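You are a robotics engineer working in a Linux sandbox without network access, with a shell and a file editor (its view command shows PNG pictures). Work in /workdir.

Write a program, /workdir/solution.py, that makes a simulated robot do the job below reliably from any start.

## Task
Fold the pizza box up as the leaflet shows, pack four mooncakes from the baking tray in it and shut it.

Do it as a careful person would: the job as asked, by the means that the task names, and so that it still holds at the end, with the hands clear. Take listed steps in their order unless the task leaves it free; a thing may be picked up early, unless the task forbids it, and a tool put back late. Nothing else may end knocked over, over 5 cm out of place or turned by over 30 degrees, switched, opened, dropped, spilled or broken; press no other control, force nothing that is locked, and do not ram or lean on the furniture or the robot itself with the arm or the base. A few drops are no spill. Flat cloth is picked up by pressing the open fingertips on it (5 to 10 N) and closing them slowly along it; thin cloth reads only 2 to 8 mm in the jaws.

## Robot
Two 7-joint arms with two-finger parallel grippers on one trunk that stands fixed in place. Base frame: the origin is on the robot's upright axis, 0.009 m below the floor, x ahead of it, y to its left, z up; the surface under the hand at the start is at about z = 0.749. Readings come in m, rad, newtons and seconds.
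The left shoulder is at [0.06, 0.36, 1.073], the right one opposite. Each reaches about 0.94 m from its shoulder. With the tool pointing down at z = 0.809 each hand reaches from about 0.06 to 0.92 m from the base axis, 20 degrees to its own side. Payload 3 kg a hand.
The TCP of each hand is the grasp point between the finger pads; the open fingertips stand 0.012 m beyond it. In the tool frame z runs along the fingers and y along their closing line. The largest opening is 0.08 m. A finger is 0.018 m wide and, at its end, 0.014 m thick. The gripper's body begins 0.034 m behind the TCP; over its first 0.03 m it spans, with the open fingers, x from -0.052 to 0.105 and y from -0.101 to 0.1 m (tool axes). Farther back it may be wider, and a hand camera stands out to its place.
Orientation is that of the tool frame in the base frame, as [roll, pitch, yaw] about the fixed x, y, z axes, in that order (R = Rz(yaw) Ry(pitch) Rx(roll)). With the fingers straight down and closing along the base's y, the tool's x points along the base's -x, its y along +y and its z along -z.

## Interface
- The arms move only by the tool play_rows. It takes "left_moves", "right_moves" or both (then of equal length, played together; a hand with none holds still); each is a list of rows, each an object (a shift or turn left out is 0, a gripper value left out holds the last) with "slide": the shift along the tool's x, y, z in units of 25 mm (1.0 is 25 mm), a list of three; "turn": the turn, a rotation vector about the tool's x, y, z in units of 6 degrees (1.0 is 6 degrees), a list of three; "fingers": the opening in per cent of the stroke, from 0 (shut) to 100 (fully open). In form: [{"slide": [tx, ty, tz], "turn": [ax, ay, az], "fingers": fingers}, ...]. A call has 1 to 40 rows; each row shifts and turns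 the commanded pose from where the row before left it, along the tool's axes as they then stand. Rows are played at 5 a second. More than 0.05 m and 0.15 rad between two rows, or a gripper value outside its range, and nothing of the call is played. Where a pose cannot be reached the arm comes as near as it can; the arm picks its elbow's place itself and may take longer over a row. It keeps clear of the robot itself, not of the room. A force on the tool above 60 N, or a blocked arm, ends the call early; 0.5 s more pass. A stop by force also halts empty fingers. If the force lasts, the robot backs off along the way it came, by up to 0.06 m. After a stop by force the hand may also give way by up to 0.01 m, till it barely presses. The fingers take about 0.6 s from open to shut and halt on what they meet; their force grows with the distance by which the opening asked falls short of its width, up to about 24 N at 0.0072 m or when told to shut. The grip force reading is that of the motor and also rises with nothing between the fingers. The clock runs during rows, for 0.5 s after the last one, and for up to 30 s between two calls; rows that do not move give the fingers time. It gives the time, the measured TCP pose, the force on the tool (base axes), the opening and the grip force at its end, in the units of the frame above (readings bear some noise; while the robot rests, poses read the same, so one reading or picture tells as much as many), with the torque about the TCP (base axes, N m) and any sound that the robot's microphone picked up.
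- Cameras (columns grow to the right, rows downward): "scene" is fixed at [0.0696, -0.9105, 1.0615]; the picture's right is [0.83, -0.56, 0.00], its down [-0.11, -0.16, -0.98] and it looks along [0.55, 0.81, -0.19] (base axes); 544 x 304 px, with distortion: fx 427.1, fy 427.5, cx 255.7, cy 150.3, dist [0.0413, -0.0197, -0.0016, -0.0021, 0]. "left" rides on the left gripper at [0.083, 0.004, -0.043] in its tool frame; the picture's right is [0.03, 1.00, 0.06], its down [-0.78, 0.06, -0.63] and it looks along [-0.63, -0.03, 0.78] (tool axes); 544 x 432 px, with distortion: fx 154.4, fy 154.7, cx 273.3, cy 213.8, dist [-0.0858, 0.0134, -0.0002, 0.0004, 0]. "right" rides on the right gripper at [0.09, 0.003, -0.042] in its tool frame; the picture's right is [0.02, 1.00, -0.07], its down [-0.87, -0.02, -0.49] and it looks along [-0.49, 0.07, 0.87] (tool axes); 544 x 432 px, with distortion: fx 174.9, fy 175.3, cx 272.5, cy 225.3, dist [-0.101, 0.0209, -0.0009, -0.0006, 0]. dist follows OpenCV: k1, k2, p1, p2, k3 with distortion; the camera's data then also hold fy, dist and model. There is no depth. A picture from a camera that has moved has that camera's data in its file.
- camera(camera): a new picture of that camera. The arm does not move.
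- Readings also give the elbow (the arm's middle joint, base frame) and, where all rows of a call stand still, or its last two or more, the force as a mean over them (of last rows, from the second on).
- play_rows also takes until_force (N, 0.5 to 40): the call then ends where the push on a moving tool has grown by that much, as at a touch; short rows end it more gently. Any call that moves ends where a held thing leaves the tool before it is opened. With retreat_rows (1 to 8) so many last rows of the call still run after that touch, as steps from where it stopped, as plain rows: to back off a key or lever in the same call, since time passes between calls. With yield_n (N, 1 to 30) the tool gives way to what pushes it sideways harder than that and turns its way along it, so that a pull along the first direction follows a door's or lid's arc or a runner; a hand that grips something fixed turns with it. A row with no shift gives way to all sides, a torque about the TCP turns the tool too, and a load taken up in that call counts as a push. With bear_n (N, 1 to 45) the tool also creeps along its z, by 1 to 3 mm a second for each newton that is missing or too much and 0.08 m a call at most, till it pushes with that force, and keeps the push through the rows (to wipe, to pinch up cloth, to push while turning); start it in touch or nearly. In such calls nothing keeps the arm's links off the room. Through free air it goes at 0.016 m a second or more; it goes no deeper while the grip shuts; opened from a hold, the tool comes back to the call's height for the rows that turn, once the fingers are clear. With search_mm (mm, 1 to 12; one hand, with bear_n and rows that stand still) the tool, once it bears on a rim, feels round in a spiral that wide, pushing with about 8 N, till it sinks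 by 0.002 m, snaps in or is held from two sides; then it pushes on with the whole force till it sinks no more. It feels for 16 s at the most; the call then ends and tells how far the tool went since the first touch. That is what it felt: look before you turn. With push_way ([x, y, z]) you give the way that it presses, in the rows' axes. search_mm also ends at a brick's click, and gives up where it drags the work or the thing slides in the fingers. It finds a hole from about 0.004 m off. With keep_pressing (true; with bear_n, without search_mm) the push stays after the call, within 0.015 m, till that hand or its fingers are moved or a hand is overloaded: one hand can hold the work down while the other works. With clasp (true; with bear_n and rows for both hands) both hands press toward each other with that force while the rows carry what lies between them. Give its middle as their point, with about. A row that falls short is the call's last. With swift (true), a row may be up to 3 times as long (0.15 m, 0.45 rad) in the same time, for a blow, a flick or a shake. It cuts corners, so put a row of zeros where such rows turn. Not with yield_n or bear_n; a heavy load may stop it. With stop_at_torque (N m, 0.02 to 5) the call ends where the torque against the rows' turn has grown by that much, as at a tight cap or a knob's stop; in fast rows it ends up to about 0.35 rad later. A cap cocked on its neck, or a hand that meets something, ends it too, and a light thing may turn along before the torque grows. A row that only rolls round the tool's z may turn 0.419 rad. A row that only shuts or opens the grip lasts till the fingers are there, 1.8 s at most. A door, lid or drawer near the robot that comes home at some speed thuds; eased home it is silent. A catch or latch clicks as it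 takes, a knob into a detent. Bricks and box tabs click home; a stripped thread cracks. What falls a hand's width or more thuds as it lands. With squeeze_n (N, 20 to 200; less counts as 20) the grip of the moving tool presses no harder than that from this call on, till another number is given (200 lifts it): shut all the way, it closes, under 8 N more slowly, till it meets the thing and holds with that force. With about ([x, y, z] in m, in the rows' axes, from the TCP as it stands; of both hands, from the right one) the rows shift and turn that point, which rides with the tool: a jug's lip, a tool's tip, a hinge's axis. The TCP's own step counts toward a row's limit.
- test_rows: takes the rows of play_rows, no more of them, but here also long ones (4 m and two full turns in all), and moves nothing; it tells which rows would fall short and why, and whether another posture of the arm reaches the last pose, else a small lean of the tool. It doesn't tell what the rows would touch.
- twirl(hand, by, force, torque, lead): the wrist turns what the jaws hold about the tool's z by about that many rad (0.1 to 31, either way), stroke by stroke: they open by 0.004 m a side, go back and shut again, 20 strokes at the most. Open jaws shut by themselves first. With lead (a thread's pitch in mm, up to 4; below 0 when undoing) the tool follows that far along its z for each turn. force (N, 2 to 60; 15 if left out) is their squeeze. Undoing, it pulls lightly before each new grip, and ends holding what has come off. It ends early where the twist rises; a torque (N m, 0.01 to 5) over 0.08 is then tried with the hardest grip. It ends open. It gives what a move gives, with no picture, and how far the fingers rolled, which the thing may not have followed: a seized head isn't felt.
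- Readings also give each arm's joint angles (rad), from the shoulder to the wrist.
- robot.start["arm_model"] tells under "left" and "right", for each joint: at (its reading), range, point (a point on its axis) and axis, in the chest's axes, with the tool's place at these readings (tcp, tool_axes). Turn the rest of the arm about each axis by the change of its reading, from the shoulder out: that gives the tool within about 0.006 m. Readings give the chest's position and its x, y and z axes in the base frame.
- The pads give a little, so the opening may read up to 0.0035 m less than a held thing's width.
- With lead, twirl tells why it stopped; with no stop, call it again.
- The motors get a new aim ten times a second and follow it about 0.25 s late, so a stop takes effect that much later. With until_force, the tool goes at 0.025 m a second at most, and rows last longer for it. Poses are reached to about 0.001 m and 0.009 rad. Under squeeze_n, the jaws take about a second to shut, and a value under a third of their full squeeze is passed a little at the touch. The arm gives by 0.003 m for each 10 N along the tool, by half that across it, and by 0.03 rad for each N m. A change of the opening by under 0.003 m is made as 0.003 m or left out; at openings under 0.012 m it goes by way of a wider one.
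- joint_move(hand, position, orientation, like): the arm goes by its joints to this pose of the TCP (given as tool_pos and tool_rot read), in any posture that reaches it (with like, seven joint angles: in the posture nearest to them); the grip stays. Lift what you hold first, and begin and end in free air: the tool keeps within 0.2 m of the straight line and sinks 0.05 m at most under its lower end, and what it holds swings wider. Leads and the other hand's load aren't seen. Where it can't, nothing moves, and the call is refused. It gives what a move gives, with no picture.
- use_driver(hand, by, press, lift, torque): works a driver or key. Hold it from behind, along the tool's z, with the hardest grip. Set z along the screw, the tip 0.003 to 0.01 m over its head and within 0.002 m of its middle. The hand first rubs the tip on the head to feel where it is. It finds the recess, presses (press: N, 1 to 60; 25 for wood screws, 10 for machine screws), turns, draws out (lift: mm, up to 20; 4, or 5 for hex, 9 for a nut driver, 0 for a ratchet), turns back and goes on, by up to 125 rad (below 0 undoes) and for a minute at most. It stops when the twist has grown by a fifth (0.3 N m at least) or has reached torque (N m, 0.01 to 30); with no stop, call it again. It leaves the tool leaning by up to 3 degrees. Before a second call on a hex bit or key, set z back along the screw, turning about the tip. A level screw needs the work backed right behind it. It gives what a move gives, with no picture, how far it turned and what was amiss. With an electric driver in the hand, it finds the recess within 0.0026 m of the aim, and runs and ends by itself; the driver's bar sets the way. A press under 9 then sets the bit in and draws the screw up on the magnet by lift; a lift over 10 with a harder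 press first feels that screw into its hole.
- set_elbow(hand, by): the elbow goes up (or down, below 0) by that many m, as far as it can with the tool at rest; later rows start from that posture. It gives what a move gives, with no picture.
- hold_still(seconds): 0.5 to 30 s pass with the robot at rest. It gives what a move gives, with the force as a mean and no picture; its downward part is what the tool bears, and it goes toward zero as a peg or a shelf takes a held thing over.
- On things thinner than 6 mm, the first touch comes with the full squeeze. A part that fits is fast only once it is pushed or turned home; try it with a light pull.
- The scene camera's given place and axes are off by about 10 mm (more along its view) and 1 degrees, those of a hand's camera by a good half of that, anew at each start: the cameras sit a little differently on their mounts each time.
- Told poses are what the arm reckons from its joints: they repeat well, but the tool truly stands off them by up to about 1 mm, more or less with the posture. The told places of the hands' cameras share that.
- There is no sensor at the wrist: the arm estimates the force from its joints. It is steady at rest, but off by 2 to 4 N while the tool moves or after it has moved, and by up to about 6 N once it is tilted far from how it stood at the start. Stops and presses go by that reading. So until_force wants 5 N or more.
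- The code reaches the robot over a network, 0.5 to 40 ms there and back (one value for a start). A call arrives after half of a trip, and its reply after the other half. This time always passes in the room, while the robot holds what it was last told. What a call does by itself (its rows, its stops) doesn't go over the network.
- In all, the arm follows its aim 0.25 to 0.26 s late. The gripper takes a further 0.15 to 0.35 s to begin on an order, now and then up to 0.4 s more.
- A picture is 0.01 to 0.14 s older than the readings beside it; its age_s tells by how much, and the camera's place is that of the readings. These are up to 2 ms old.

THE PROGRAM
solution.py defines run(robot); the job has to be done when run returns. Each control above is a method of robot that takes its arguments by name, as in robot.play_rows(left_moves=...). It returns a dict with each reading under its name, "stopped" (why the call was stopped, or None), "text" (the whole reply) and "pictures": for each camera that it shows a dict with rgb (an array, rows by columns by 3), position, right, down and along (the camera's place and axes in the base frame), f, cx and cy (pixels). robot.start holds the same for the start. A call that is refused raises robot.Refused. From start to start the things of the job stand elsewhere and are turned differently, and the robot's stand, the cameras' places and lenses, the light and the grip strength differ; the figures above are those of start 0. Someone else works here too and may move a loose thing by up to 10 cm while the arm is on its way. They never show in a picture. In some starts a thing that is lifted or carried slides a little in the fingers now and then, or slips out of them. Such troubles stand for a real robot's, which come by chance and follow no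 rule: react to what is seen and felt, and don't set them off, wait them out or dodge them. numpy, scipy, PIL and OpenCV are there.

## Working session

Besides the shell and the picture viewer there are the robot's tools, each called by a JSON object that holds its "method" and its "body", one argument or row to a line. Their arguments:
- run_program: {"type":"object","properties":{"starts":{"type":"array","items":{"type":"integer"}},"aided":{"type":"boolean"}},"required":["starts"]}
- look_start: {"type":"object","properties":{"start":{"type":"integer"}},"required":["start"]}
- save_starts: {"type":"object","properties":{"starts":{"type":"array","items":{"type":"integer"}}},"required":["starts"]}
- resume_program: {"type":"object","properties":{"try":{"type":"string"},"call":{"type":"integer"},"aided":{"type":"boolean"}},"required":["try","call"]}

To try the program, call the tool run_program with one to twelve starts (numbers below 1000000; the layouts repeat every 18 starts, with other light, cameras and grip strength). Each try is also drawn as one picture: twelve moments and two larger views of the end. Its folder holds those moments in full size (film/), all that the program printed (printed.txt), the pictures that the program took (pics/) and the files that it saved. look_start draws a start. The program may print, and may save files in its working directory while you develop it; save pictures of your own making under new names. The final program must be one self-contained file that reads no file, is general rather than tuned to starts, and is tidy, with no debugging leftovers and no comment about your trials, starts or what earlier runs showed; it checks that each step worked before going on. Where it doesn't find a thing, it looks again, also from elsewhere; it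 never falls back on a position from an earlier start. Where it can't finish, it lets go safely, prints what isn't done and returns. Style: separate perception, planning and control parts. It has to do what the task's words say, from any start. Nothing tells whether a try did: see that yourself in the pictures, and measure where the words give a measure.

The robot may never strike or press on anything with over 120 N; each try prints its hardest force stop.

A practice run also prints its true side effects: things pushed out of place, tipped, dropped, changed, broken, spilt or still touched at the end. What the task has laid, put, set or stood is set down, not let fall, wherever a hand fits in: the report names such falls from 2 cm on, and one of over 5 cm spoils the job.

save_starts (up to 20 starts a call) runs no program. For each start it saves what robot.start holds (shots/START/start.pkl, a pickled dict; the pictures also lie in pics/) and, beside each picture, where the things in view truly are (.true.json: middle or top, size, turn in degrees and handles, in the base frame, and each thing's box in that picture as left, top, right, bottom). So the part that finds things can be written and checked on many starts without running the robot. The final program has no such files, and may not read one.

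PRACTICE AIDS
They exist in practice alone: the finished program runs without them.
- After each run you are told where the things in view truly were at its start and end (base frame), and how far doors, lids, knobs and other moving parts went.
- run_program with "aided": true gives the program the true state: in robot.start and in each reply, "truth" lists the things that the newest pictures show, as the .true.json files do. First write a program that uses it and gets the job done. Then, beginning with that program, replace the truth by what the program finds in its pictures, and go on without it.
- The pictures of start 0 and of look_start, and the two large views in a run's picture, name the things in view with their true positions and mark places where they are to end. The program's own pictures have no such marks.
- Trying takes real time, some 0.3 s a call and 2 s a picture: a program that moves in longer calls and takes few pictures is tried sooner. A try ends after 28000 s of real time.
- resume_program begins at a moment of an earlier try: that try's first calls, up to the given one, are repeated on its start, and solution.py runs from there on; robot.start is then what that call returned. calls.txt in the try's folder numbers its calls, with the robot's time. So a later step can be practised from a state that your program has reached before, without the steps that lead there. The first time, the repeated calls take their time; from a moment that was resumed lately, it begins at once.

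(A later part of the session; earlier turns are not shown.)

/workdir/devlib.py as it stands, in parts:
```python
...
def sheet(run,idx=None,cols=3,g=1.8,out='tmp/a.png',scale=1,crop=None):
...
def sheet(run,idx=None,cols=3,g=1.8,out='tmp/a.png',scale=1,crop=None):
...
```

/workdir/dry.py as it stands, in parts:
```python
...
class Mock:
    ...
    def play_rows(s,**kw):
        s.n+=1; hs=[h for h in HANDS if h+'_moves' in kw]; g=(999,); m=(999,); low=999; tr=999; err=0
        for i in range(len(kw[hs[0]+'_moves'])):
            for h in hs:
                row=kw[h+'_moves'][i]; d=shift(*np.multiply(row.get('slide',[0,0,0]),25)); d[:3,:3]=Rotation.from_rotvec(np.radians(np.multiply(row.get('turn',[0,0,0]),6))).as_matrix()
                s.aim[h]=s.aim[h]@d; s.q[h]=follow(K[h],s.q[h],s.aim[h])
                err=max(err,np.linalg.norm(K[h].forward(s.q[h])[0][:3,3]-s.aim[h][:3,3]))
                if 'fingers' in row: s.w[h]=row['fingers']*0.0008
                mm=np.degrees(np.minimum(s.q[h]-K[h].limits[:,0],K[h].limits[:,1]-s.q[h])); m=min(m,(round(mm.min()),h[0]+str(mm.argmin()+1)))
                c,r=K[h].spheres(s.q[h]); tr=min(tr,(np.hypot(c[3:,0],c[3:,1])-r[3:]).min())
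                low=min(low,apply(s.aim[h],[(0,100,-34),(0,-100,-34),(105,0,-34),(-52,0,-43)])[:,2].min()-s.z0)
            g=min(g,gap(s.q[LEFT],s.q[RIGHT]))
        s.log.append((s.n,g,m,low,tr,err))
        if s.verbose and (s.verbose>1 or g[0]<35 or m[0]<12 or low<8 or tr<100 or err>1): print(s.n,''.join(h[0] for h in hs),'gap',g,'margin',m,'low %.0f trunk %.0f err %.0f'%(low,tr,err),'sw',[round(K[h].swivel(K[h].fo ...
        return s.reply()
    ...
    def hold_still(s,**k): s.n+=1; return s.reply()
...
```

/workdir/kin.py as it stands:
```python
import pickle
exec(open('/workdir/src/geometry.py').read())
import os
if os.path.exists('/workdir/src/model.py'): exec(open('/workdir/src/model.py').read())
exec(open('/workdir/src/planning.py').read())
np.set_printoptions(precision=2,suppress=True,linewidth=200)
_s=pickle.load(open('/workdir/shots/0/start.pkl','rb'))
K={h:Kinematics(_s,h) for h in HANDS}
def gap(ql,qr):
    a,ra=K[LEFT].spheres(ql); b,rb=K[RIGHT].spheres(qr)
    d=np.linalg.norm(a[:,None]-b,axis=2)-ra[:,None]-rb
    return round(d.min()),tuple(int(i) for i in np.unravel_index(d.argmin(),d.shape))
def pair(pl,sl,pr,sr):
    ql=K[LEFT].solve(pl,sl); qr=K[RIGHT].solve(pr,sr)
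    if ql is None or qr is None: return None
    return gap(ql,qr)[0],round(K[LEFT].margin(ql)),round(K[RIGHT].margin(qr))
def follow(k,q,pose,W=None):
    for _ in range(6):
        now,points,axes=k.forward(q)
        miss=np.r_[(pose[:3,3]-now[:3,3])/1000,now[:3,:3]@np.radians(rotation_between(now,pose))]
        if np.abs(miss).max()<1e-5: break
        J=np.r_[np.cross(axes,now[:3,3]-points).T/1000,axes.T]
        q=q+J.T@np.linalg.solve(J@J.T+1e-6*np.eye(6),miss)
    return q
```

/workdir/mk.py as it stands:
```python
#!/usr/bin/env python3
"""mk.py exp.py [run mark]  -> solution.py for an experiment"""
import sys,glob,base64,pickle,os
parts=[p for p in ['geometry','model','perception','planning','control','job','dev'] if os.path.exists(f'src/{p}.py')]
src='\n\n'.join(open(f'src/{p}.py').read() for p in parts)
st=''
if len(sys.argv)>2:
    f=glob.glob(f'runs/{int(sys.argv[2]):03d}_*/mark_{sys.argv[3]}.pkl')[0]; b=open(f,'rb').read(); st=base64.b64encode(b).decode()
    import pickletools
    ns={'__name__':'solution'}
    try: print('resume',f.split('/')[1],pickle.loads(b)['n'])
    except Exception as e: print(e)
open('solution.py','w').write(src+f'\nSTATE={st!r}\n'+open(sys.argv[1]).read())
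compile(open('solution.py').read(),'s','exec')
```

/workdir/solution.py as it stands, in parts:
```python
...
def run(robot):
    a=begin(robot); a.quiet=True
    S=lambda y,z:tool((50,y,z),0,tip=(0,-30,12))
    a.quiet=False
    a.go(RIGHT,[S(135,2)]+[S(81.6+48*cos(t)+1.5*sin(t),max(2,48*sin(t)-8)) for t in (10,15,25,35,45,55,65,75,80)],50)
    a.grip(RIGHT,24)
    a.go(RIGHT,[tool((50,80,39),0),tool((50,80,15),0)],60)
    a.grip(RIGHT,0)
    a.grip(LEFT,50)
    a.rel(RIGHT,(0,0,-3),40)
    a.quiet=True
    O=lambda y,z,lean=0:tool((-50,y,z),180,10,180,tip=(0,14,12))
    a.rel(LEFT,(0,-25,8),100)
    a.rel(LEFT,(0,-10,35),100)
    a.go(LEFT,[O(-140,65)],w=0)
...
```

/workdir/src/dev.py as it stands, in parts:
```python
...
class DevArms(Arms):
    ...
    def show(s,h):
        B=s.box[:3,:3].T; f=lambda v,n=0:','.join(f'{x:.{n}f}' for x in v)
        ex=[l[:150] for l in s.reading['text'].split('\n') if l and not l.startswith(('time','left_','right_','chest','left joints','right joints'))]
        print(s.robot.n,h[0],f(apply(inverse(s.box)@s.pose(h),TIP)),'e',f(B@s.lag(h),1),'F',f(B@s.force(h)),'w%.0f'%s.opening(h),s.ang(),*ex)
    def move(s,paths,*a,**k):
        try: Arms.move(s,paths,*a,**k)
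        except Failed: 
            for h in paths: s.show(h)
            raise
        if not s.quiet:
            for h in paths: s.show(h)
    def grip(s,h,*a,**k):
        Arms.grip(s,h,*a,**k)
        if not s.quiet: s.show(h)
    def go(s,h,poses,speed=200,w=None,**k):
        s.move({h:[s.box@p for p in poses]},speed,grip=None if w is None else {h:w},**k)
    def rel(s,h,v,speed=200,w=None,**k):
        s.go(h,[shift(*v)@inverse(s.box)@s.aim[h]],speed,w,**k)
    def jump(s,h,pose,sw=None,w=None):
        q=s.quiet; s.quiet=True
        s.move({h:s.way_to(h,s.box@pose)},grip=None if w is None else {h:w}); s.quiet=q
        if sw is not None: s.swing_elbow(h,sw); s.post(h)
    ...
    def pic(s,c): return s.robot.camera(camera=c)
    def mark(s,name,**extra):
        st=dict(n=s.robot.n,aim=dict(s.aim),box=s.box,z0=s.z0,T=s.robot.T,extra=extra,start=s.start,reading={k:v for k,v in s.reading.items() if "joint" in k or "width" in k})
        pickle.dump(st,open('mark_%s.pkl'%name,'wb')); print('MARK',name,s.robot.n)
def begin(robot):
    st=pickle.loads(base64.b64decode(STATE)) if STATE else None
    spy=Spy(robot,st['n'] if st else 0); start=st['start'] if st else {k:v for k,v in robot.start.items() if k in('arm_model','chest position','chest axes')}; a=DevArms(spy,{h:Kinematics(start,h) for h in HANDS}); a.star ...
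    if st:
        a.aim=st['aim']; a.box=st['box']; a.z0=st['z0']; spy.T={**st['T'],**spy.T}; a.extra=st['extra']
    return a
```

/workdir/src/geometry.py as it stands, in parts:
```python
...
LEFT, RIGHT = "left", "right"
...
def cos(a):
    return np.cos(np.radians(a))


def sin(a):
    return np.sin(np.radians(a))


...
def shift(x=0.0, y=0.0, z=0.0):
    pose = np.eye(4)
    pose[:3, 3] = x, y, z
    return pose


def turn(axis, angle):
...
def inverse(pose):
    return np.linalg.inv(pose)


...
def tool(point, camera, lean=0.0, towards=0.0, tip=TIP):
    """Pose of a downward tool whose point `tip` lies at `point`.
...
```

```bash
cd /workdir && cat > tmp/e2.py <<'EOF'
def run(robot):
    a=begin(robot); a.quiet=True
    E=lambda x,z,y=40,lean=20,w=0:tool((x,y,z),-90,lean,180,tip=(0,-14-w/2,12))
    a.jump(LEFT,E(-200,90),20)
    a.go(LEFT,[E(-200,12)]); a.quiet=False
    a.rel(RIGHT,(0,-4,42),60)
    a.pic('left')
    a.go(LEFT,[E(-184,12)],40)
    a.move({LEFT:[a.box@E(-180,15)],RIGHT:[a.box@shift(0,4,-42)@inverse(a.box)@a.aim[RIGHT]]},40)
    def arc(t,y=40): return E(-86.6-99*cos(t)+12*sin(20),1.5+99*sin(t)-12*cos(20),y)
    a.go(LEFT,[arc(t) for t in (20,25,30,40)],60)
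    a.go(LEFT,[arc(t) for t in (50,60,70)],60)
    a.go(LEFT,[arc(75,-10)],60)
    a.grip(LEFT,34)
    a.pic('left')
    a.mark('up')
    W=lambda x,z,lean:E(x,z,-10,lean,34)
    for p in [(-80,86,20),(-68,82,20),(-56,72,15),(-46,62,10)]:
        a.go(LEFT,[W(*p)],40)
    a.pic('left'); a.pic('right')
    C=lambda x,z,lean=0:tool((x,-25,z),-90,lean,180)
    for p in [(-76,52,3),(-76,42),(-77,30),(-79,16)]:
        a.go(LEFT,[C(*p)],40)
    a.pic('left')
    a.go(LEFT,[C(-83,14)],40)
    a.grip(LEFT,0)
    a.pic('left'); a.pic('right')
    a.mark('click')
EOF
./mk.py tmp/e2.py 27 ears; python3 dry.py; python3 -c "
from kin import *
print(tool((0,0,0),-90).round(2))"
```

```text
resume 027_start0 78
dry ok 105
[[ 0. -1. -0.  0.]
 [-1. -0. -0.  0.]
 [ 0.  0. -1. 12.]
 [ 0.  0.  0.  1.]]94 l gap (16, (25, 34)) margin (49, 'l4') low 84 trunk 251 err 0 sw [13, 39]
97 l gap (8, (25, 34)) margin (53, 'l4') low 89 trunk 231 err 0 sw [11, 39]
98 l gap (4, (25, 34)) margin (52, 'l7') low 88 trunk 227 err 0 sw [11, 39]
99 l gap (5, (25, 34)) margin (51, 'l7') low 76 trunk 228 err 0 sw [11, 39]
100 l gap (4, (26, 34)) margin (51, 'l7') low 62 trunk 229 err 0 sw [11, 39]
102 l gap (7, (26, 34)) margin (51, 'l7') low 60 trunk 231 err 0 sw [11, 39]
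103 l gap (7, (26, 34)) margin (51, 'l7') low 60 trunk 231 err 0 sw [11, 39]
```

```bash
cd /workdir && python3 - <<'EOF'
s=open('runs/027_start0/solution.py').read(); s=s[s.rindex('def run(robot)'):]
s=s.replace("a.go(RIGHT,[tool((50,80,39),0),tool((50,80,15),0)],60)","a.go(RIGHT,[tool((53,80,39),0,20,0),tool((53,81,16),0,20,0)],60)").replace("a.quiet=False","pass").replace("a.pic('left')","pass").replace("a.pic('right')","pass")
t=open('tmp/e2.py').read().split('\n',2)[2].replace("(x,-25,z)","(x,-5,z)").replace("-10","0")
open('tmp/e3.py','w').write(s+t)
EOF
./mk.py tmp/e3.py 25 rs; python3 dry.py
```

```text
resume 025_start0 50
dry ok 10093 l gap (34, (25, 33)) margin (53, 'l7') low 88 trunk 234 err 0 sw [11, 50]
94 l gap (31, (25, 33)) margin (53, 'l7') low 76 trunk 235 err 0 sw [11, 50]
95 l gap (30, (25, 33)) margin (53, 'l7') low 62 trunk 237 err 0 sw [11, 50]
97 l gap (34, (25, 33)) margin (53, 'l7') low 60 trunk 238 err 0 sw [11, 50]
98 l gap (34, (25, 33)) margin (53, 'l7') low 60 trunk 238 err 0 sw [11, 50]
```

{"method": "resume_program", "body": {
  "try": "025_start0",
  "call": 50,
  "aided": true
}}

```text
start 0: the program ran to its end; ended at 138 s after 50 calls; force stops 0; side effects: cake box left side is still touched; picture: runs/028_start0/film.png
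truly, at the start (base frame, m): pizza box middle [0.562, -0.139, 0.75], turned -159.0 degrees; mooncake middle [0.57, 0.201, 0.764], turned 138.0 degrees; pizza box inside top [0.562, -0.141, 0.752], turned -159.0 degrees; mooncake middle [0.432, 0.214, 0.764], turned 69.0 degrees; mooncake middle [0.504, 0.127, 0.764], turned -104.0 degrees; mooncake middle [0.471, 0.26, 0.764], turned -56.0 degrees; pizza box left back ear middle [0.699, -0.205, 0.75], turned to 0.0 degrees (shut 90.0, open 0.0); pizza box back wall middle [0.601, -0.243, 0.75], turned to -0.0 degrees (shut 90.0, open 0.0); pizza box left side middle [0.661, -0.102, 0.75], turned to 0.0 degrees (shut 90.0, open 0.0); box leaflet middle [0.809, -0.042, 0.882], turned -80.0 degrees; pizza box left lid wing middle [0.729, -0.311, 0.75], turned to 0.0 degrees (shut 90.0, open 0.0); pizza box lid middle [0.638, -0.342, 0.75], turned to 0.0 degrees (shut 90.0, open 0.0); pizza box right back ear middle [0.502, -0.279, 0.75], turned to 0.0 degrees (shut 90.0, open 0.0); pizza box right side middle [0.463, -0.176, 0.75], turned to 0.0 degrees (shut 90.0, open 0.0); pizza box left front ear middle [0.621, 0.003, 0.75], turned to -0.0 degrees (shut 90.0, open 0.0); pizza box front wall middle [0.523, -0.035, 0.75], turned to -0.0 degrees (shut 90.0, open 0.0)
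truly, at the end (base frame, m): pizza box middle [0.481, -0.155, 0.75], turned -175.0 degrees; mooncake middle [0.57, 0.199, 0.764], turned 137.0 degrees; pizza box inside top [0.481, -0.157, 0.752], turned -175.0 degrees; mooncake middle [0.432, 0.212, 0.764], turned 68.0 degrees; mooncake middle [0.509, 0.111, 0.764], turned -104.0 degrees; mooncake middle [0.47, 0.258, 0.764], turned -56.0 degrees; pizza box front wall middle [0.471, -0.045, 0.75], turned to -0.0 degrees (shut 90.0, open 0.0); pizza box left back ear middle [0.571, -0.258, 0.774], turned to 0.7 degrees (shut 90.0, open 0.0); pizza box left side middle [0.562, -0.148, 0.775], turned to 89.4 degrees (shut 90.0, open 0.0); pizza box wall top middle [0.469, -0.018, 0.752], turned to 30.2 degrees (shut 90.0, open 0.0); pizza box right front ear middle [0.406, -0.068, 0.784], turned to 68.3 degrees (shut 90.0, open 0.0); pizza box left front ear middle [0.529, -0.052, 0.775], turned to 58.1 degrees (shut 90.0, open 0.0); pizza box inner wall middle [0.467, 0.005, 0.766], turned to -0.8 degrees (shut 90.0, open 0.0); pizza box back wall middle [0.49, -0.266, 0.75], turned to 0.0 degrees (shut 90.0, open 0.0); pizza box right side middle [0.389, -0.163, 0.772], turned to 65.5 degrees (shut 90.0, open 0.0); pizza box left lid wing middle [0.595, -0.366, 0.751], turned to 1.4 degrees (shut 90.0, open 0.0)
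truly, parts that move: pizza box left back ear turns from 90 (shut) to 0 (open) degrees: 0 at the start, 0 to 0.9 on the way, 0.7 at the end; pizza box back wall turns from 90 (shut) to 0 (open) degrees: -0 at the start, -0 to 2.1 on the way, 0 at the end; pizza box left side turns from 90 (shut) to 0 (open) degrees: 0 at the start, 0 to 99.3 on the way, 89.4 at the end; pizza box left lid wing turns from 90 (shut) to 0 (open) degrees: 0 at the start, 0 to 1.4 on the way, 1.4 at the end; pizza box lid turns from 90 (shut) to 0 (open) degrees: 0 at the start, 0 to 0.1 on the way, 0 at the end; pizza box right back ear turns from 90 (shut) to 0 (open) degrees: 0 at the start, -4.9 to 0 on the way, -0.7 at the end; pizza box right side turns from 90 (shut) to 0 (open) degrees: 0 at the start, 0 to 139.8 on the way, 65.5 at the end; pizza box left front ear turns from 90 (shut) to 0 (open) degrees: -0 at the start, -0 to 118.4 on the way, 58.1 at the end
MARK ears 73
75 l posture [-0.33, 0.47, 0.81, 2.42, -0.13, 0.22, 0.62] sw 19 lag [ 0.  -0.1  0. ]
77 r 53,77,56 e -0.5,-0.2,0.5 F -1,-0,-1 w3 #1,-3,22 y0 t12 LS77 RS~66 LFE58 RFE68 BW2
79 l -198,41,8 e -0.4,0.7,0.5 F -3,1,4 w0 #2,-3,22 y0 t12 LS77 RS~66 LFE58 RFE68 BW2
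80 l -193,40,10 e 0.1,0.2,-0.2 F -1,-1,-0 w0 #1,-2,1 y1 t0 LS88 RS~66 LFE58 RFE68 FW7 WT8 IW7
80 r 53,81,17 e -0.3,-0.2,3.8 F 1,-6,8 w3 #1,-2,1 y1 t0 LS88 RS~66 LFE58 RFE68 FW7 WT8 IW7
81 l -171,40,49 e 0.7,-0.2,-0.4 F -2,-0,-3 w0 #2,-2,4 y1 t2 LS85 RS~66 LFE59 RFE68 FW12 WT32 IW14 BW2
82 l -129,40,78 e 0.6,0.5,-0.3 F -0,1,0 w0 #0,-0,2 y0 t0 LS89 RS~66 LFE58 RFE68 WT30
83 l -121,0,81 e 0.3,0.3,-0.1 F -0,-1,1 w0 #0,-0,2 y0 t0 LS89 RS66 LFE58 RFE68 WT30
84 l -121,0,81 e 0.4,0.0,0.1 F -0,-1,1 w34 #0,-0,2 y0 t0 LS89 RS66 LFE58 RFE68 WT30
MARK up 85
86 l -109,-0,75 e 0.3,-0.0,-0.5 F -0,-1,1 w34 #0,-0,1 y0 t0 LS89 RS66 LFE58 RFE68 WT30
87 l -96,0,71 e 0.8,0.3,-0.4 F 0,-1,1 w34 #0,-0,1 y0 t0 LS89 RS66 LFE58 RFE68 WT30
88 l -85,0,64 e 0.5,0.2,-0.3 F 0,0,2 w34 #0,1,1 y0 t0 LS89 RS66 LFE58 RFE68 WT30
89 l -76,0,56 e 0.1,0.1,-0.4 F 0,0,1 w34 #0,1,1 y0 t0 LS89 RS66 LFE58 RFE68 WT30
92 l -75,-5,52 e 0.6,-0.1,-0.2 F -0,-0,1 w34 #0,1,1 y0 t0 LS89 RS66 LFE58 RFE68 WT30
93 l -76,-5,41 e -0.1,0.1,-0.6 F 0,-1,2 w34 #0,1,1 y0 t0 LS89 RS66 LFE58 RFE68 WT30
94 l -77,-4,30 e 0.4,0.6,-0.5 F 0,-1,2 w34 #0,1,1 y0 t0 LS89 RS66 LFE58 RFE68 WT30
95 l -78,-4,16 e 0.5,0.6,-0.3 F 1,-2,2 w34 #0,1,1 y0 t0 LS89 RS66 LFE58 RFE68 WT30
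97 l -83,-5,15 e 0.4,0.2,0.5 F 1,-1,1 w34 #0,1,1 y0 t0 LS89 RS66 LFE58 RFE68 WT30
98 l -83,-5,14 e 0.4,0.0,-0.3 F 1,-1,1 w0 #0,1,1 y0 t0 LS89 RS66 LFE58 RFE68 WT30
MARK click 100
```

```bash
cd /workdir && cat > tmp/e2.py <<'EOF'
def run(robot):
    a=begin(robot); a.quiet=True
    hold=inverse(a.box)@a.aim[RIGHT]
    a.box=a.box@shift(x=60)
    def lifted(h): return shift(0,81.6,h)@turn('x',np.degrees(np.arcsin(0.85*h/163)))@shift(0,-81.6,0)
    Y=40
    F=lambda x,z:tool((x,Y,z),-90,35,180,tip=(0,25,12))
    def G(fw,ab):
        m=0.3*fw+0.7*ab
        return tool((-86.6-48*cos(fw)-6.9*cos(m)-26*cos(ab),Y,1.5+48*sin(fw)+6.9*sin(m)+26*sin(ab)),-90,90-ab,180,tip=(0,0,0))
    a.go(RIGHT,[shift(-60,0,10)@hold,shift(z=50)@hold],60)
    a.jump(LEFT,lifted(47)@F(-205,60),20,w=50)
    a.go(LEFT,[lifted(47)@F(-205,-14)]); a.quiet=False
    a.pic('left')
    a.go(LEFT,[lifted(47)@F(-180,-14)],40)
    a.go(LEFT,[lifted(47)@F(-177,0),lifted(47)@G(10,55)],40)
    a.grip(LEFT,0)
    a.move({LEFT:[a.box@lifted(47*(1-t))@G(10+35*t,55+10*t) for t in (.25,.5,.75,1)],RIGHT:[a.box@shift(z=50*(1-t))@hold for t in (.25,.5,.75,1)]},40)
    a.go(LEFT,[G(45+47*t,65+30*t) for t in (.25,.5,.75,1)],40)
    a.go(LEFT,[G(45+47*t,65+30*t) for t in (.75,.5,.25,0)],60)
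    a.grip(LEFT,30)
    a.quiet=True
    D=lambda x,z,lean=35:tool((x,0,z),-90,lean,180,tip=(0,15,12))
    a.go(LEFT,[G(45,65)@shift(z=-45),D(-205,85),D(-200,32)],100)
    a.pic('left'); a.mark('up'); a.quiet=False
    for p in [(-150,32),(-125,36),(-105,40),(-88.5,42),(-88.5,42,18),(-88.5,42,0)]:
        a.go(LEFT,[D(*p)],40)
    a.pic('left'); a.pic('right')
    for p in [(-88.5,30,0),(-90,16,0),(-96,14,0)]:
        a.go(LEFT,[D(*p)],40)
    a.pic('left')
    a.grip(LEFT,0)
    a.pic('left'); a.pic('right')
    a.mark('click')
EOF
./mk.py tmp/e2.py 28 ears; python3 dry.py
```

```text
resume 028_start0 73Traceback (most recent call last):
  File "/workdir/dry.py", line 41, in <module>
    with contextlib.redirect_stdout(io.StringIO()): ns['run'](m)
                                                    ~~~~~~~~~^^^
  File "<string>", line 360, in run
  File "<string>", line 334, in jump
  File "<string>", line 274, in swing_elbow
AttributeError: 'NoneType' object has no attribute 'tolist'
```

{"method": "resume_program", "body": {
  "try": "028_start0",
  "call": 73,
  "aided": true
}}

```text
start 0: the program crashed; ended at 118 s after 2 calls; force stops 0; side effects: cake box left side is still touched; picture: runs/029_start0/film.png
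truly, at the start (base frame, m): pizza box middle [0.562, -0.139, 0.75], turned -159.0 degrees; mooncake middle [0.57, 0.201, 0.764], turned 138.0 degrees; pizza box inside top [0.562, -0.141, 0.752], turned -159.0 degrees; mooncake middle [0.432, 0.214, 0.764], turned 69.0 degrees; mooncake middle [0.504, 0.127, 0.764], turned -104.0 degrees; mooncake middle [0.471, 0.26, 0.764], turned -56.0 degrees; pizza box left back ear middle [0.699, -0.205, 0.75], turned to 0.0 degrees (shut 90.0, open 0.0); pizza box back wall middle [0.601, -0.243, 0.75], turned to -0.0 degrees (shut 90.0, open 0.0); pizza box left side middle [0.661, -0.102, 0.75], turned to 0.0 degrees (shut 90.0, open 0.0); box leaflet middle [0.809, -0.042, 0.882], turned -80.0 degrees; pizza box left lid wing middle [0.729, -0.311, 0.75], turned to 0.0 degrees (shut 90.0, open 0.0); pizza box lid middle [0.638, -0.342, 0.75], turned to 0.0 degrees (shut 90.0, open 0.0); pizza box right back ear middle [0.502, -0.279, 0.75], turned to 0.0 degrees (shut 90.0, open 0.0); pizza box right side middle [0.463, -0.176, 0.75], turned to 0.0 degrees (shut 90.0, open 0.0); pizza box left front ear middle [0.621, 0.003, 0.75], turned to -0.0 degrees (shut 90.0, open 0.0); pizza box front wall middle [0.523, -0.035, 0.75], turned to -0.0 degrees (shut 90.0, open 0.0)
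truly, at the end (base frame, m): pizza box middle [0.487, -0.216, 0.775], turned -175.0 degrees; mooncake middle [0.57, 0.201, 0.764], turned 138.0 degrees; pizza box inside top [0.487, -0.217, 0.777], turned -175.0 degrees; mooncake middle [0.432, 0.214, 0.764], turned 69.0 degrees; mooncake middle [0.504, 0.127, 0.764], turned -104.0 degrees; mooncake middle [0.471, 0.26, 0.764], turned -56.0 degrees; pizza box left back ear middle [0.575, -0.318, 0.821], turned to 0.9 degrees (shut 90.0, open 0.0); pizza box left side middle [0.566, -0.208, 0.82], turned to 74.3 degrees (shut 90.0, open 0.0); pizza box inner wall middle [0.473, -0.051, 0.775], turned to 0.0 degrees (shut 90.0, open 0.0); pizza box back wall middle [0.497, -0.326, 0.777], turned to 2.5 degrees (shut 90.0, open 0.0); pizza box wall top middle [0.475, -0.078, 0.775], turned to -0.0 degrees (shut 90.0, open 0.0); pizza box left front ear middle [0.533, -0.112, 0.82], turned to 58.0 degrees (shut 90.0, open 0.0); pizza box front wall middle [0.478, -0.105, 0.775], turned to 0.0 degrees (shut 90.0, open 0.0); pizza box right front ear middle [0.406, -0.128, 0.79], turned to 68.3 degrees (shut 90.0, open 0.0); pizza box left lid wing middle [0.597, -0.426, 0.807], turned to 1.4 degrees (shut 90.0, open 0.0); pizza box lid middle [0.505, -0.431, 0.782], turned to 0.3 degrees (shut 90.0, open 0.0)
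truly, parts that move: pizza box left back ear turns from 90 (shut) to 0 (open) degrees: 0 at the start, 0 to 0.9 on the way, 0.9 at the end; pizza box back wall turns from 90 (shut) to 0 (open) degrees: -0 at the start, -0 to 2.5 on the way, 2.5 at the end; pizza box left side turns from 90 (shut) to 0 (open) degrees: 0 at the start, 0 to 99.3 on the way, 74.3 at the end; pizza box left lid wing turns from 90 (shut) to 0 (open) degrees: 0 at the start, 0 to 1.4 on the way, 1.4 at the end; pizza box lid turns from 90 (shut) to 0 (open) degrees: 0 at the start, 0 to 0.3 on the way, 0.3 at the end; pizza box right back ear turns from 90 (shut) to 0 (open) degrees: 0 at the start, -4.9 to 0 on the way, -0.7 at the end; pizza box right side turns from 90 (shut) to 0 (open) degrees: 0 at the start, 0 to 139.8 on the way, 65.5 at the end; pizza box left front ear turns from 90 (shut) to 0 (open) degrees: -0 at the start, -0 to 118.4 on the way, 58 at the end
Traceback (most recent call last):
  File "solution.py", line 360, in run
    a.jump(LEFT,lifted(47)@F(-205,60),20,w=50)
    ~~~~~~^^^^^^^^^^^^^^^^^^^^^^^^^^^^^^^^^^^^
  File "solution.py", line 334, in jump
    if sw is not None: s.swing_elbow(h,sw); s.post(h)
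                       ~~~~~~~~~~~~~^^^^^^
  File "solution.py", line 274, in swing_elbow
    orientation=Rotation.from_matrix(pose[:3, :3]).as_euler("xyz").tolist(), like=like.tolist()))
                                                                                  ^^^^^^^^^^^
AttributeError: 'NoneType' object has no attribute 'tolist'
```

```bash
cd /workdir && sed -i 's/F(-205,60),20,w=50/F(-205,60),w=50/' tmp/e2.py && sed -i "s/for h in HANDS\],file=sys.stderr)/for h in HANDS],*([s.q[h] for h in hs] if s.verbose>2 else []),file=sys.stderr)/" dry.py && ./mk.py tmp/e2.py 28 ears; python3 dry.py v v
```

```text
resume 028_start0 73
dry ok 10174 r gap (120, (21, 21)) margin (39, 'r2') low 30 trunk 481 err 0 sw [22, 51] [-1.1  1.   1.2  2.3 -0.9  0.7 -1. ]
75 l gap (173, (21, 21)) margin (18, 'l6') low 90 trunk 280 err 0 sw [25, 51] [-0.2  0.6  0.9  2.4  0.2 -0.3  0.3]
76 l gap (169, (25, 21)) margin (13, 'l6') low 18 trunk 291 err 0 sw [30, 51] [-0.1  0.8  0.7  2.3  0.1 -0.4  0.2]
78 l gap (145, (25, 21)) margin (13, 'l6') low 18 trunk 301 err 0 sw [29, 51] [ 0.   0.8  0.7  2.3  0.2 -0.3  0.2]
79 l gap (137, (25, 21)) margin (14, 'l6') low 25 trunk 294 err 0 sw [27, 51] [ 0.   0.7  0.7  2.3  0.2 -0.3  0.3]
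80 l gap (137, (25, 21)) margin (16, 'l6') low 43 trunk 294 err 0 sw [27, 51] [ 0.   0.7  0.7  2.3  0.2 -0.3  0.3]
81 lr gap (105, (25, 21)) margin (19, 'l6') low 20 trunk 271 err 0 sw [16, 51] [0.3 0.6 0.5 2.1 0.3 0.2 0.4] [-1.1  1.1  1.   2.2 -1.   0.6 -1. ]
82 l gap (23, (25, 22)) margin (47, 'l6') low 64 trunk 176 err 0 sw [0, 51] [ 0.8  0.7 -0.   1.7 -0.1  0.8  1. ]
83 l gap (32, (25, 22)) margin (43, 'l6') low 53 trunk 182 err 0 sw [15, 51] [0.3 0.6 0.5 2.1 0.4 0.2 0.4]
84 l gap (105, (25, 21)) margin (43, 'l6') low 53 trunk 267 err 0 sw [15, 51] [0.3 0.6 0.5 2.1 0.4 0.2 0.4]
85 l gap (115, (25, 22)) margin (26, 'l6') low 21 trunk 263 err 0 sw [34, 51] [-0.2  0.8  0.9  2.4  0.6 -0.1 -0. ]
87 l gap (138, (25, 21)) margin (26, 'l6') low 21 trunk 325 err 0 sw [32, 51] [ 0.   0.8  0.8  2.2  0.6 -0.1  0. ]
88 l gap (119, (25, 21)) margin (28, 'l6') low 22 trunk 315 err 0 sw [30, 51] [ 0.1  0.8  0.8  2.2  0.6 -0.1  0.1]
89 l gap (104, (25, 22)) margin (30, 'l6') low 26 trunk 299 err 0 sw [28, 51] [ 0.2  0.8  0.7  2.1  0.6 -0.   0.1]
90 l gap (91, (25, 22)) margin (31, 'l6') low 30 trunk 286 err 0 sw [26, 51] [ 0.2  0.8  0.7  2.1  0.6 -0.   0.1]
91 l gap (62, (25, 34)) margin (38, 'l6') low 40 trunk 177 err 0 sw [3, 51] [0.8 0.6 0.1 2.  0.4 0.3 0.5]
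92 l gap (31, (25, 33)) margin (57, 'l6') low 69 trunk 134 err 0 sw [-7, 51] [ 1.   0.7 -0.2  1.8  0.2  0.7  0.8]
95 l gap (27, (25, 33)) margin (57, 'l2') low 76 trunk 135 err 0 sw [-7, 51] [ 1.   0.7 -0.2  1.8  0.2  0.6  0.8]
96 l gap (26, (25, 33)) margin (56, 'l2') low 62 trunk 135 err 0 sw [-7, 51] [ 1.   0.8 -0.2  1.8  0.2  0.6  0.8]
97 l gap (32, (25, 33)) margin (56, 'l2') low 60 trunk 137 err 0 sw [-7, 51] [ 1.   0.7 -0.2  1.8  0.2  0.6  0.8]
99 l gap (32, (25, 33)) margin (56, 'l2') low 60 trunk 137 err 0 sw [-7, 51] [ 1.   0.7 -0.2  1.8  0.2  0.6  0.8]
```

{"method": "resume_program", "body": {
  "try": "028_start0",
  "call": 73,
  "aided": true
}}

```text
start 0: the program crashed; ended at 144 s after 23 calls; force stops 1, the hardest at 71 N; side effects: cake box inner is still touched; cake box left side is still touched; picture: runs/030_start0/film.png
truly, at the start (base frame, m): pizza box middle [0.562, -0.139, 0.75], turned -159.0 degrees; mooncake middle [0.57, 0.201, 0.764], turned 138.0 degrees; pizza box inside top [0.562, -0.141, 0.752], turned -159.0 degrees; mooncake middle [0.432, 0.214, 0.764], turned 69.0 degrees; mooncake middle [0.504, 0.127, 0.764], turned -104.0 degrees; mooncake middle [0.471, 0.26, 0.764], turned -56.0 degrees; pizza box left back ear middle [0.699, -0.205, 0.75], turned to 0.0 degrees (shut 90.0, open 0.0); pizza box back wall middle [0.601, -0.243, 0.75], turned to -0.0 degrees (shut 90.0, open 0.0); pizza box left side middle [0.661, -0.102, 0.75], turned to 0.0 degrees (shut 90.0, open 0.0); box leaflet middle [0.809, -0.042, 0.882], turned -80.0 degrees; pizza box left lid wing middle [0.729, -0.311, 0.75], turned to 0.0 degrees (shut 90.0, open 0.0); pizza box lid middle [0.638, -0.342, 0.75],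 turned to 0.0 degrees (shut 90.0, open 0.0); pizza box right back ear middle [0.502, -0.279, 0.75], turned to 0.0 degrees (shut 90.0, open 0.0); pizza box right side middle [0.463, -0.176, 0.75], turned to 0.0 degrees (shut 90.0, open 0.0); pizza box left front ear middle [0.621, 0.003, 0.75], turned to -0.0 degrees (shut 90.0, open 0.0); pizza box front wall middle [0.523, -0.035, 0.75], turned to -0.0 degrees (shut 90.0, open 0.0)
truly, at the end (base frame, m): pizza box middle [0.487, -0.224, 0.75], turned -174.0 degrees; mooncake middle [0.57, 0.201, 0.764], turned 138.0 degrees; pizza box inside top [0.487, -0.226, 0.752], turned -174.0 degrees; mooncake middle [0.432, 0.214, 0.764], turned 69.0 degrees; mooncake middle [0.504, 0.127, 0.764], turned -104.0 degrees; mooncake middle [0.471, 0.26, 0.764], turned -56.0 degrees; pizza box wall top middle [0.477, -0.142, 0.799], turned to 76.9 degrees (shut 90.0, open 0.0); pizza box inner wall middle [0.48, -0.169, 0.799], turned to 14.1 degrees (shut 90.0, open 0.0); pizza box front wall middle [0.477, -0.139, 0.775], turned to 90.5 degrees (shut 90.0, open 0.0); pizza box left back ear middle [0.58, -0.325, 0.774], turned to 0.4 degrees (shut 90.0, open 0.0); pizza box left side middle [0.568, -0.215, 0.775], turned to 89.4 degrees (shut 90.0, open 0.0); pizza box left front ear middle [0.529, -0.136, 0.775], turned to 90.0 degrees (shut 90.0, open 0.0); pizza box right front ear middle [0.424, -0.158, 0.776], turned to 109.7 degrees (shut 90.0, open 0.0); pizza box back wall middle [0.499, -0.335, 0.75], turned to 0.0 degrees (shut 90.0, open 0.0); pizza box right side middle [0.404, -0.234, 0.775], turned to 87.3 degrees (shut 90.0, open 0.0); pizza box left lid wing middle [0.606, -0.432, 0.751], turned to 1.4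 degrees (shut 90.0, open 0.0)
truly, parts that move: pizza box left back ear turns from 90 (shut) to 0 (open) degrees: 0 at the start, 0 to 1.1 on the way, 0.4 at the end; pizza box back wall turns from 90 (shut) to 0 (open) degrees: -0 at the start, -0 to 2.8 on the way, 0 at the end; pizza box left side turns from 90 (shut) to 0 (open) degrees: 0 at the start, 0 to 89.7 on the way, 89.4 at the end; pizza box left lid wing turns from 90 (shut) to 0 (open) degrees: 0 at the start, 0 to 1.4 on the way, 1.4 at the end; pizza box lid turns from 90 (shut) to 0 (open) degrees: 0 at the start, 0 to 1 on the way, -0 at the end; pizza box right back ear turns from 90 (shut) to 0 (open) degrees: 0 at the start, -0.7 to 0 on the way, -0.7 at the end; pizza box right side turns from 90 (shut) to 0 (open) degrees: 0 at the start, 0 to 91.6 on the way, 87.3 at the end; pizza box left front ear turns from 90 (shut) to 0 (open) degrees: -0 at the start, -0 to 109.3 on the way, 90 at the end
0.7 F 4,1,1 w3 #1,2,26 y1 t15 LS75 RS~66 LFE58 RFE68 FW16 WT16 IW21 BW2
81 l -134,40,53 e -3.5,0.4,-0.6 F -11,-5,2 w3 #4,-3,8 y0 t4 LS77 RS66 LFE60 RFE68 FW25 WT21 IW17 BW3
81 r 57,84,19 e 3.7,3.1,6.0 F 6,6,14 w6 #4,-3,8 y0 t4 LS77 RS66 LFE60 RFE68 FW25 WT21 IW17 BW3
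82 l -83,42,72 e -0.1,1.6,1.6 F -4,2,-0 w3 #3,-1,3 y1 t1 LS89 RS65 LFE89 RFE88 FW87 WT4 IW3
83 l -129,41,54 e 1.2,0.5,-0.1 F 3,1,-0 w3 #2,-2,3 y1 t1 LS89 RS~65 LFE86 RFE68 FW43 WT10 IW11
84 l -129,41,54 e 1.2,0.6,0.1 F 1,-0,0 w30 #1,-1,2 y0 t0 LS89 RS~65 LFE85 RFE68 FW39 WT7 IW7
MARK up 86
87 l -137,1,41 e 0.6,1.0,0.9 F -2,-0,2 w30 #2,0,1 y0 t0 LS89 RS64 LFE88 RFE75 FW61 WT8 IW9
88 l -113,1,46 e 0.2,1.2,1.0 F -3,-0,2 w30 #2,0,1 y0 t0 LS89 RS64 LFE89 RFE87 FW84 WT8 IW9
89 l -95,-1,48 e -2.6,-0.9,-1.0 F -12,-3,-0 w28 #7,-0,3 y2 t1 LS89 RS64 LFE95 RFE99 FW91 WT20 IW13
90 l -78,1,52 e -1.7,1.1,1.7 F -10,-1,5 w29 #9,-0,1 y2 t0 LS89 RS67 LFE107 RFE108 FW91 WT39 IW15
91 l -75,1,52 e -1.3,1.3,5.2 F -12,-2,11 w28 #9,-0,1 y2 t0 LS89 RS75 LFE107 RFE120 FW91 WT60 IW15
92 l -73,2,51 e 0.8,1.8,8.5 F -10,-3,18 w28 #9,-0,1 y2 t0 LS90 RS91 LFE109 RFE130 FW91 WT81 IW12
95 l -72,2,50 e 1.5,1.9,19.7 F -18,-8,38 w27 #9,-0,1 y2 t0 LS90 RS92 LFE109 RFE130 FW92 WT84 IW10
96 l -70,3,52 e 0.0,0.0,0.0 F -2,1,4 w29 #10,1,1 y1 t0 LS89 RS87 LFE90 RFE110 FW90 WT77 IW14 stops so far: 1, the hardest at 71 N stopped in row 2 (left hand): the force on the tool passed its limit at 71 N (the readings are from after the stop); the commanded pose is now the mea
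Traceback (most recent call last):
  File "solution.py", line 378, in run
    a.go(LEFT,[D(*p)],40)
    ~~~~^^^^^^^^^^^^^^^^^
  File "solution.py", line 328, in go
    s.move({h:[s.box@p for p in poses]},speed,grip=None if w is None else {h:w},**k)
    ~~~~~~^^^^^^^^^^^^^^^^^^^^^^^^^^^^^^^^^^^^^^^^^^^^^^^^^^^^^^^^^^^^^^^^^^^^^^^^^^
  File "solution.py", line 318, in move
    try: Arms.move(s,paths,*a,**k)
         ~~~~~~~~~^^^^^^^^^^^^^^^^
  File "solution.py", line 245, in move
    raise Failed("a move ended early: %s" % (self.reading["stopped"] or "out of reach"))
<run_path>.Failed: a move ended early: stopped in row 2 (left hand): the force on the tool passed its limit at 71 N (the readings are from after the stop); the commanded pose is now the measured one
```

```bash
cd /workdir && head -4 runs/030_start0/printed.txt; python3 -c "
from devlib import *
sheet(30,cols=2)"
```

```text
78 l -159,42,37 e 0.4,0.8,-0.2 F 1,-1,2 w50 #2,1,27 y0 t15 LS75 RS~66 LFE58 RFE68 BW3
79 l -150,36,62 e -2.5,0.7,0.2 F -5,-1,1 w51 #5,3,25 y0 t16 LS74 RS~66 LFE58 RFE68 FW8 WT10 IW9 BW2
80 l -145,36,63 e 1.6,0.7,0.7 F 4,1,1 w3 #1,2,26 y1 t15 LS75 RS~66 LFE58 RFE68 FW16 WT16 IW21 BW2
81 l -134,40,53 e -3.5,0.4,-0.6 F -11,-5,2 w3 #4,-3,8 y0 t4 LS77 RS66 LFE60 RFE68 FW25 WT21 IW17 BW3
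```

View /workdir/tmp/a.png

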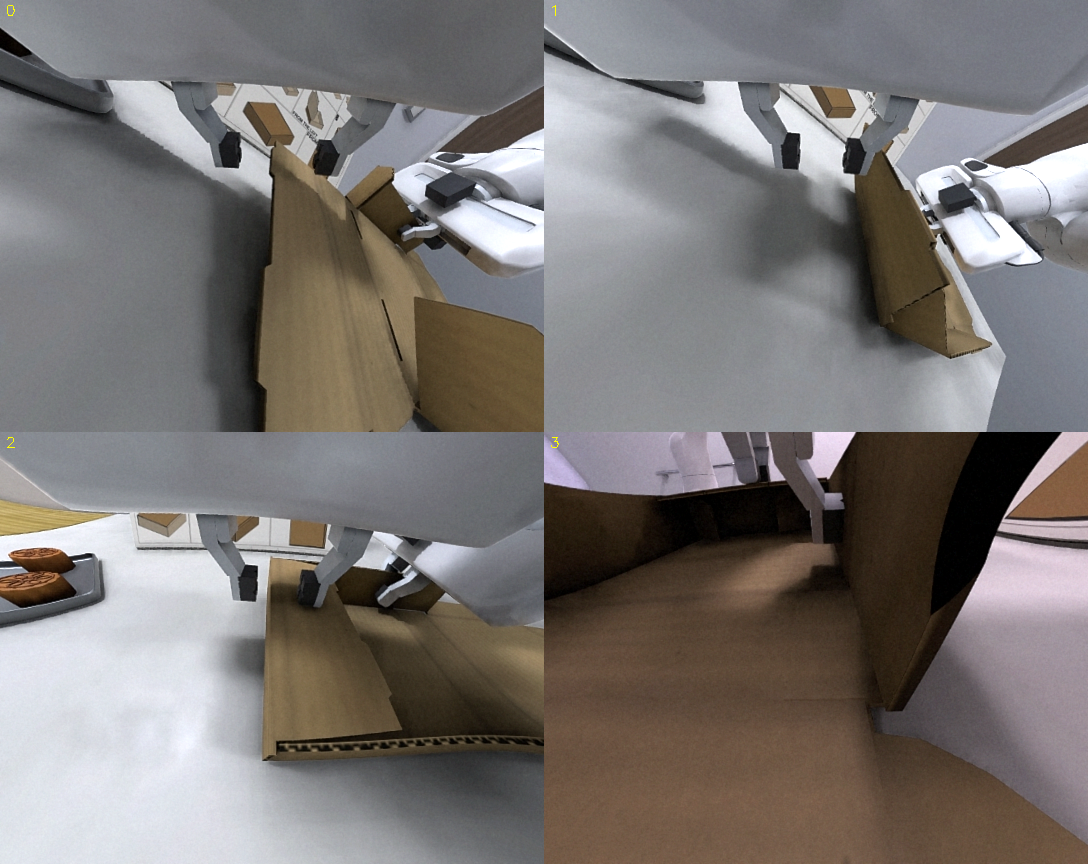

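```bash
cd /workdir && cat > tmp/steps.py <<'EOF'
def ear(sx,sy,th,ph,s=38,r=22):
    u=np.array([0,sy*cos(th),sin(th)]); n=np.array([0,-sy*sin(th),cos(th)]); e=np.array([sx,0,0])
    p=np.array([sx*83.2,sy*81.6,1.5])+r*u+s*(cos(ph)*e+sin(ph)*n)
    m=-sin(ph)*e+cos(ph)*n
    m2=m[:2]/np.linalg.norm(m[:2]); off=1.5+9*abs(m2[0])+14*abs(m2[1])
    return (p[0]-off*m2[0],p[1]-off*m2[1],p[2]-4)
def HOLD(ang=90,z=0): return shift(0,81.6,1.5+z)@turn('x',ang-90)@shift(0,-81.6,-1.5)@tool((53,81.6,16),0,20,0)
def sides(a):
    S=lambda y,z:tool((50,y,z),0,tip=(0,-30,12))
    a.go(RIGHT,[S(135,2)]+[S(81.6+48*cos(t)+1.5*sin(t),max(2,48*sin(t)-8)) for t in (10,15,25,35,45,55,65,75,80)],50)
    a.grip(RIGHT,24)
    a.go(RIGHT,[HOLD(90,23),HOLD()],60)
    a.grip(RIGHT,0)
    a.grip(LEFT,50)
    a.go(RIGHT,[HOLD(90,-2)],40)
    O=lambda y,z,lean=0:tool((-20,y,z),180,10,180,tip=(0,14,12))
    a.rel(LEFT,(0,-25,8),100)
    a.rel(LEFT,(0,-10,35),100)
    a.go(LEFT,[O(-140,65)],w=0)
    a.go(LEFT,[O(-135,12)])
    Q=lambda t,r=36:O(-81.6-r*cos(t)-1.5*sin(t),1.5+r*sin(t)-1.5*cos(t))
    a.go(LEFT,[O(-122,16),O(-105,32),Q(90),Q(110),Q(125),Q(140,38),Q(155,40),Q(170,42)],60); a.show(LEFT)
    a.robot.hold_still(seconds=4)
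    a.go(LEFT,[Q(140),Q(125),Q(100),O(-110,35)],80); a.show(LEFT)
def ears(a):
    a.go(LEFT,[tool((-120,-130,25),180,10,180)])
    a.go(LEFT,[tool(ear(-1,-1,75,ph),180,10,180) for ph in range(-15,106,15)],60); a.show(LEFT)
    a.go(LEFT,[tool(ear(-1,-1,75,ph),180,10,180) for ph in range(90,20,-20)],100)
    a.rel(LEFT,(0,0,60))
    a.go(LEFT,[tool((-120,110,80),180,15,180),tool((-120,110,22),180,15,180)])
    a.go(LEFT,[tool(ear(-1,1,90,ph),180,15,180) for ph in range(0,106,15)],60)
    a.go(LEFT,[tool(ear(-1,1,90,ph),180,15,180) for ph in range(90,20,-20)],100)
    a.rel(LEFT,(0,0,60)); a.pic('left'); a.show(LEFT)
def wall(a):
    a.box=a.box@shift(x=60)
    def lifted(h): return shift(0,81.6,h)@turn('x',np.degrees(np.arcsin(0.9*h/163)))@shift(0,-81.6,0)
    Y=40
    F=lambda x,z:tool((x,Y,z),-90,35,180,tip=(0,25,12))
    def G(fw,ab):
        m=0.5*fw+0.5*ab
        return tool((-86.6-48*cos(fw)-6.9*cos(m)-26*cos(ab),Y,1.5+48*sin(fw)+6.9*sin(m)+26*sin(ab)),-90,90-ab,180,tip=(0,0,0))
    a.go(RIGHT,[shift(-60,0,0)@HOLD(80,10),HOLD(68,47)],60)
    a.jump(LEFT,lifted(47)@F(-205,60),w=50)
    a.go(LEFT,[lifted(47)@F(-205,-14)])
    a.pic('left')
    a.go(LEFT,[lifted(47)@F(-180,-14),lifted(47)@F(-177,0),lifted(47)@G(12,55)],40); a.show(LEFT)
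    a.grip(LEFT,0); a.show(LEFT)
    a.move({LEFT:[a.box@lifted(47*(1-t))@G(12+28*t,55+7*t) for t in (.25,.5,.75,1)],RIGHT:[a.box@HOLD(68,47-49*t) for t in (.25,.5,.75,1)]},40); a.show(LEFT)
    a.go(LEFT,[G(40+50*t,62+38*t) for t in (.25,.5,.75,1)],40); a.show(LEFT)
    a.go(RIGHT,[HOLD(90,-2)],40)
    a.go(LEFT,[G(45+47*t,60+35*t) for t in (.75,.5,.25,0)],60)
    a.grip(LEFT,44)
    a.go(LEFT,[G(45,60)@shift(z=-45)],100); a.pic('left'); a.show(LEFT)
EOF
cat tmp/steps.py > tmp/e2.py; cat >> tmp/e2.py <<'EOF'
def run(robot):
    a=begin(robot); a.quiet=True
    sides(a); a.mark('sides'); ears(a); a.mark('ears'); wall(a); a.mark('up')
    # outer corner of the leading finger
    D=lambda x,z,lean:tool((x,10,z),-90,lean,180,tip=(0,-36,12))
    T=lambda b,lean,d=44:D(-86.6+d*sin(b)-1.5*cos(b),49.5+d*cos(b)+1.5*sin(b),lean)
    a.go(LEFT,[D(-185,100,35),D(-170,65,35)],100)
    a.go(LEFT,[D(-86.6-92*cos(t),1.5+92*sin(t),35) for t in (45,60,75,90)],60); a.quiet=False
    for b,l in [(20,30),(45,20),(65,8),(78,0)]: a.go(LEFT,[T(b,l,44+b/15)],30)
    C=lambda x,z:tool((x,10,z),-90,0,180)
    for p in [(-69,56),(-69,53),(-69,50),(-69,45),(-69,38)]: a.go(LEFT,[C(*p)],20)
    a.pic('left'); a.pic('right'); a.mark('level')
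EOF
./mk.py tmp/e2.py 25 rs; python3 dry.py
```

```text
resume 025_start0 50
dry ok 9880 l gap (27, (25, 33)) margin (44, 'l6') low 57 trunk 171 err 0 sw [-1, 55]
81 r gap (18, (25, 22)) margin (35, 'r2') low 20 trunk 512 err 0 sw [-1, 51]
82 l gap (30, (25, 22)) margin (38, 'l6') low 43 trunk 181 err 0 sw [21, 51]
92 l gap (30, (25, 34)) margin (59, 'l2') low 102 trunk 156 err 0 sw [-2, 51]
93 l gap (29, (25, 34)) margin (59, 'l2') low 99 trunk 156 err 0 sw [-2, 51]
94 l gap (29, (25, 34)) margin (59, 'l2') low 96 trunk 157 err 0 sw [-2, 51]
95 l gap (28, (25, 34)) margin (58, 'l2') low 91 trunk 157 err 0 sw [-2, 51]
96 l gap (26, (25, 33)) margin (57, 'l2') low 84 trunk 157 err 0 sw [-2, 51]
```

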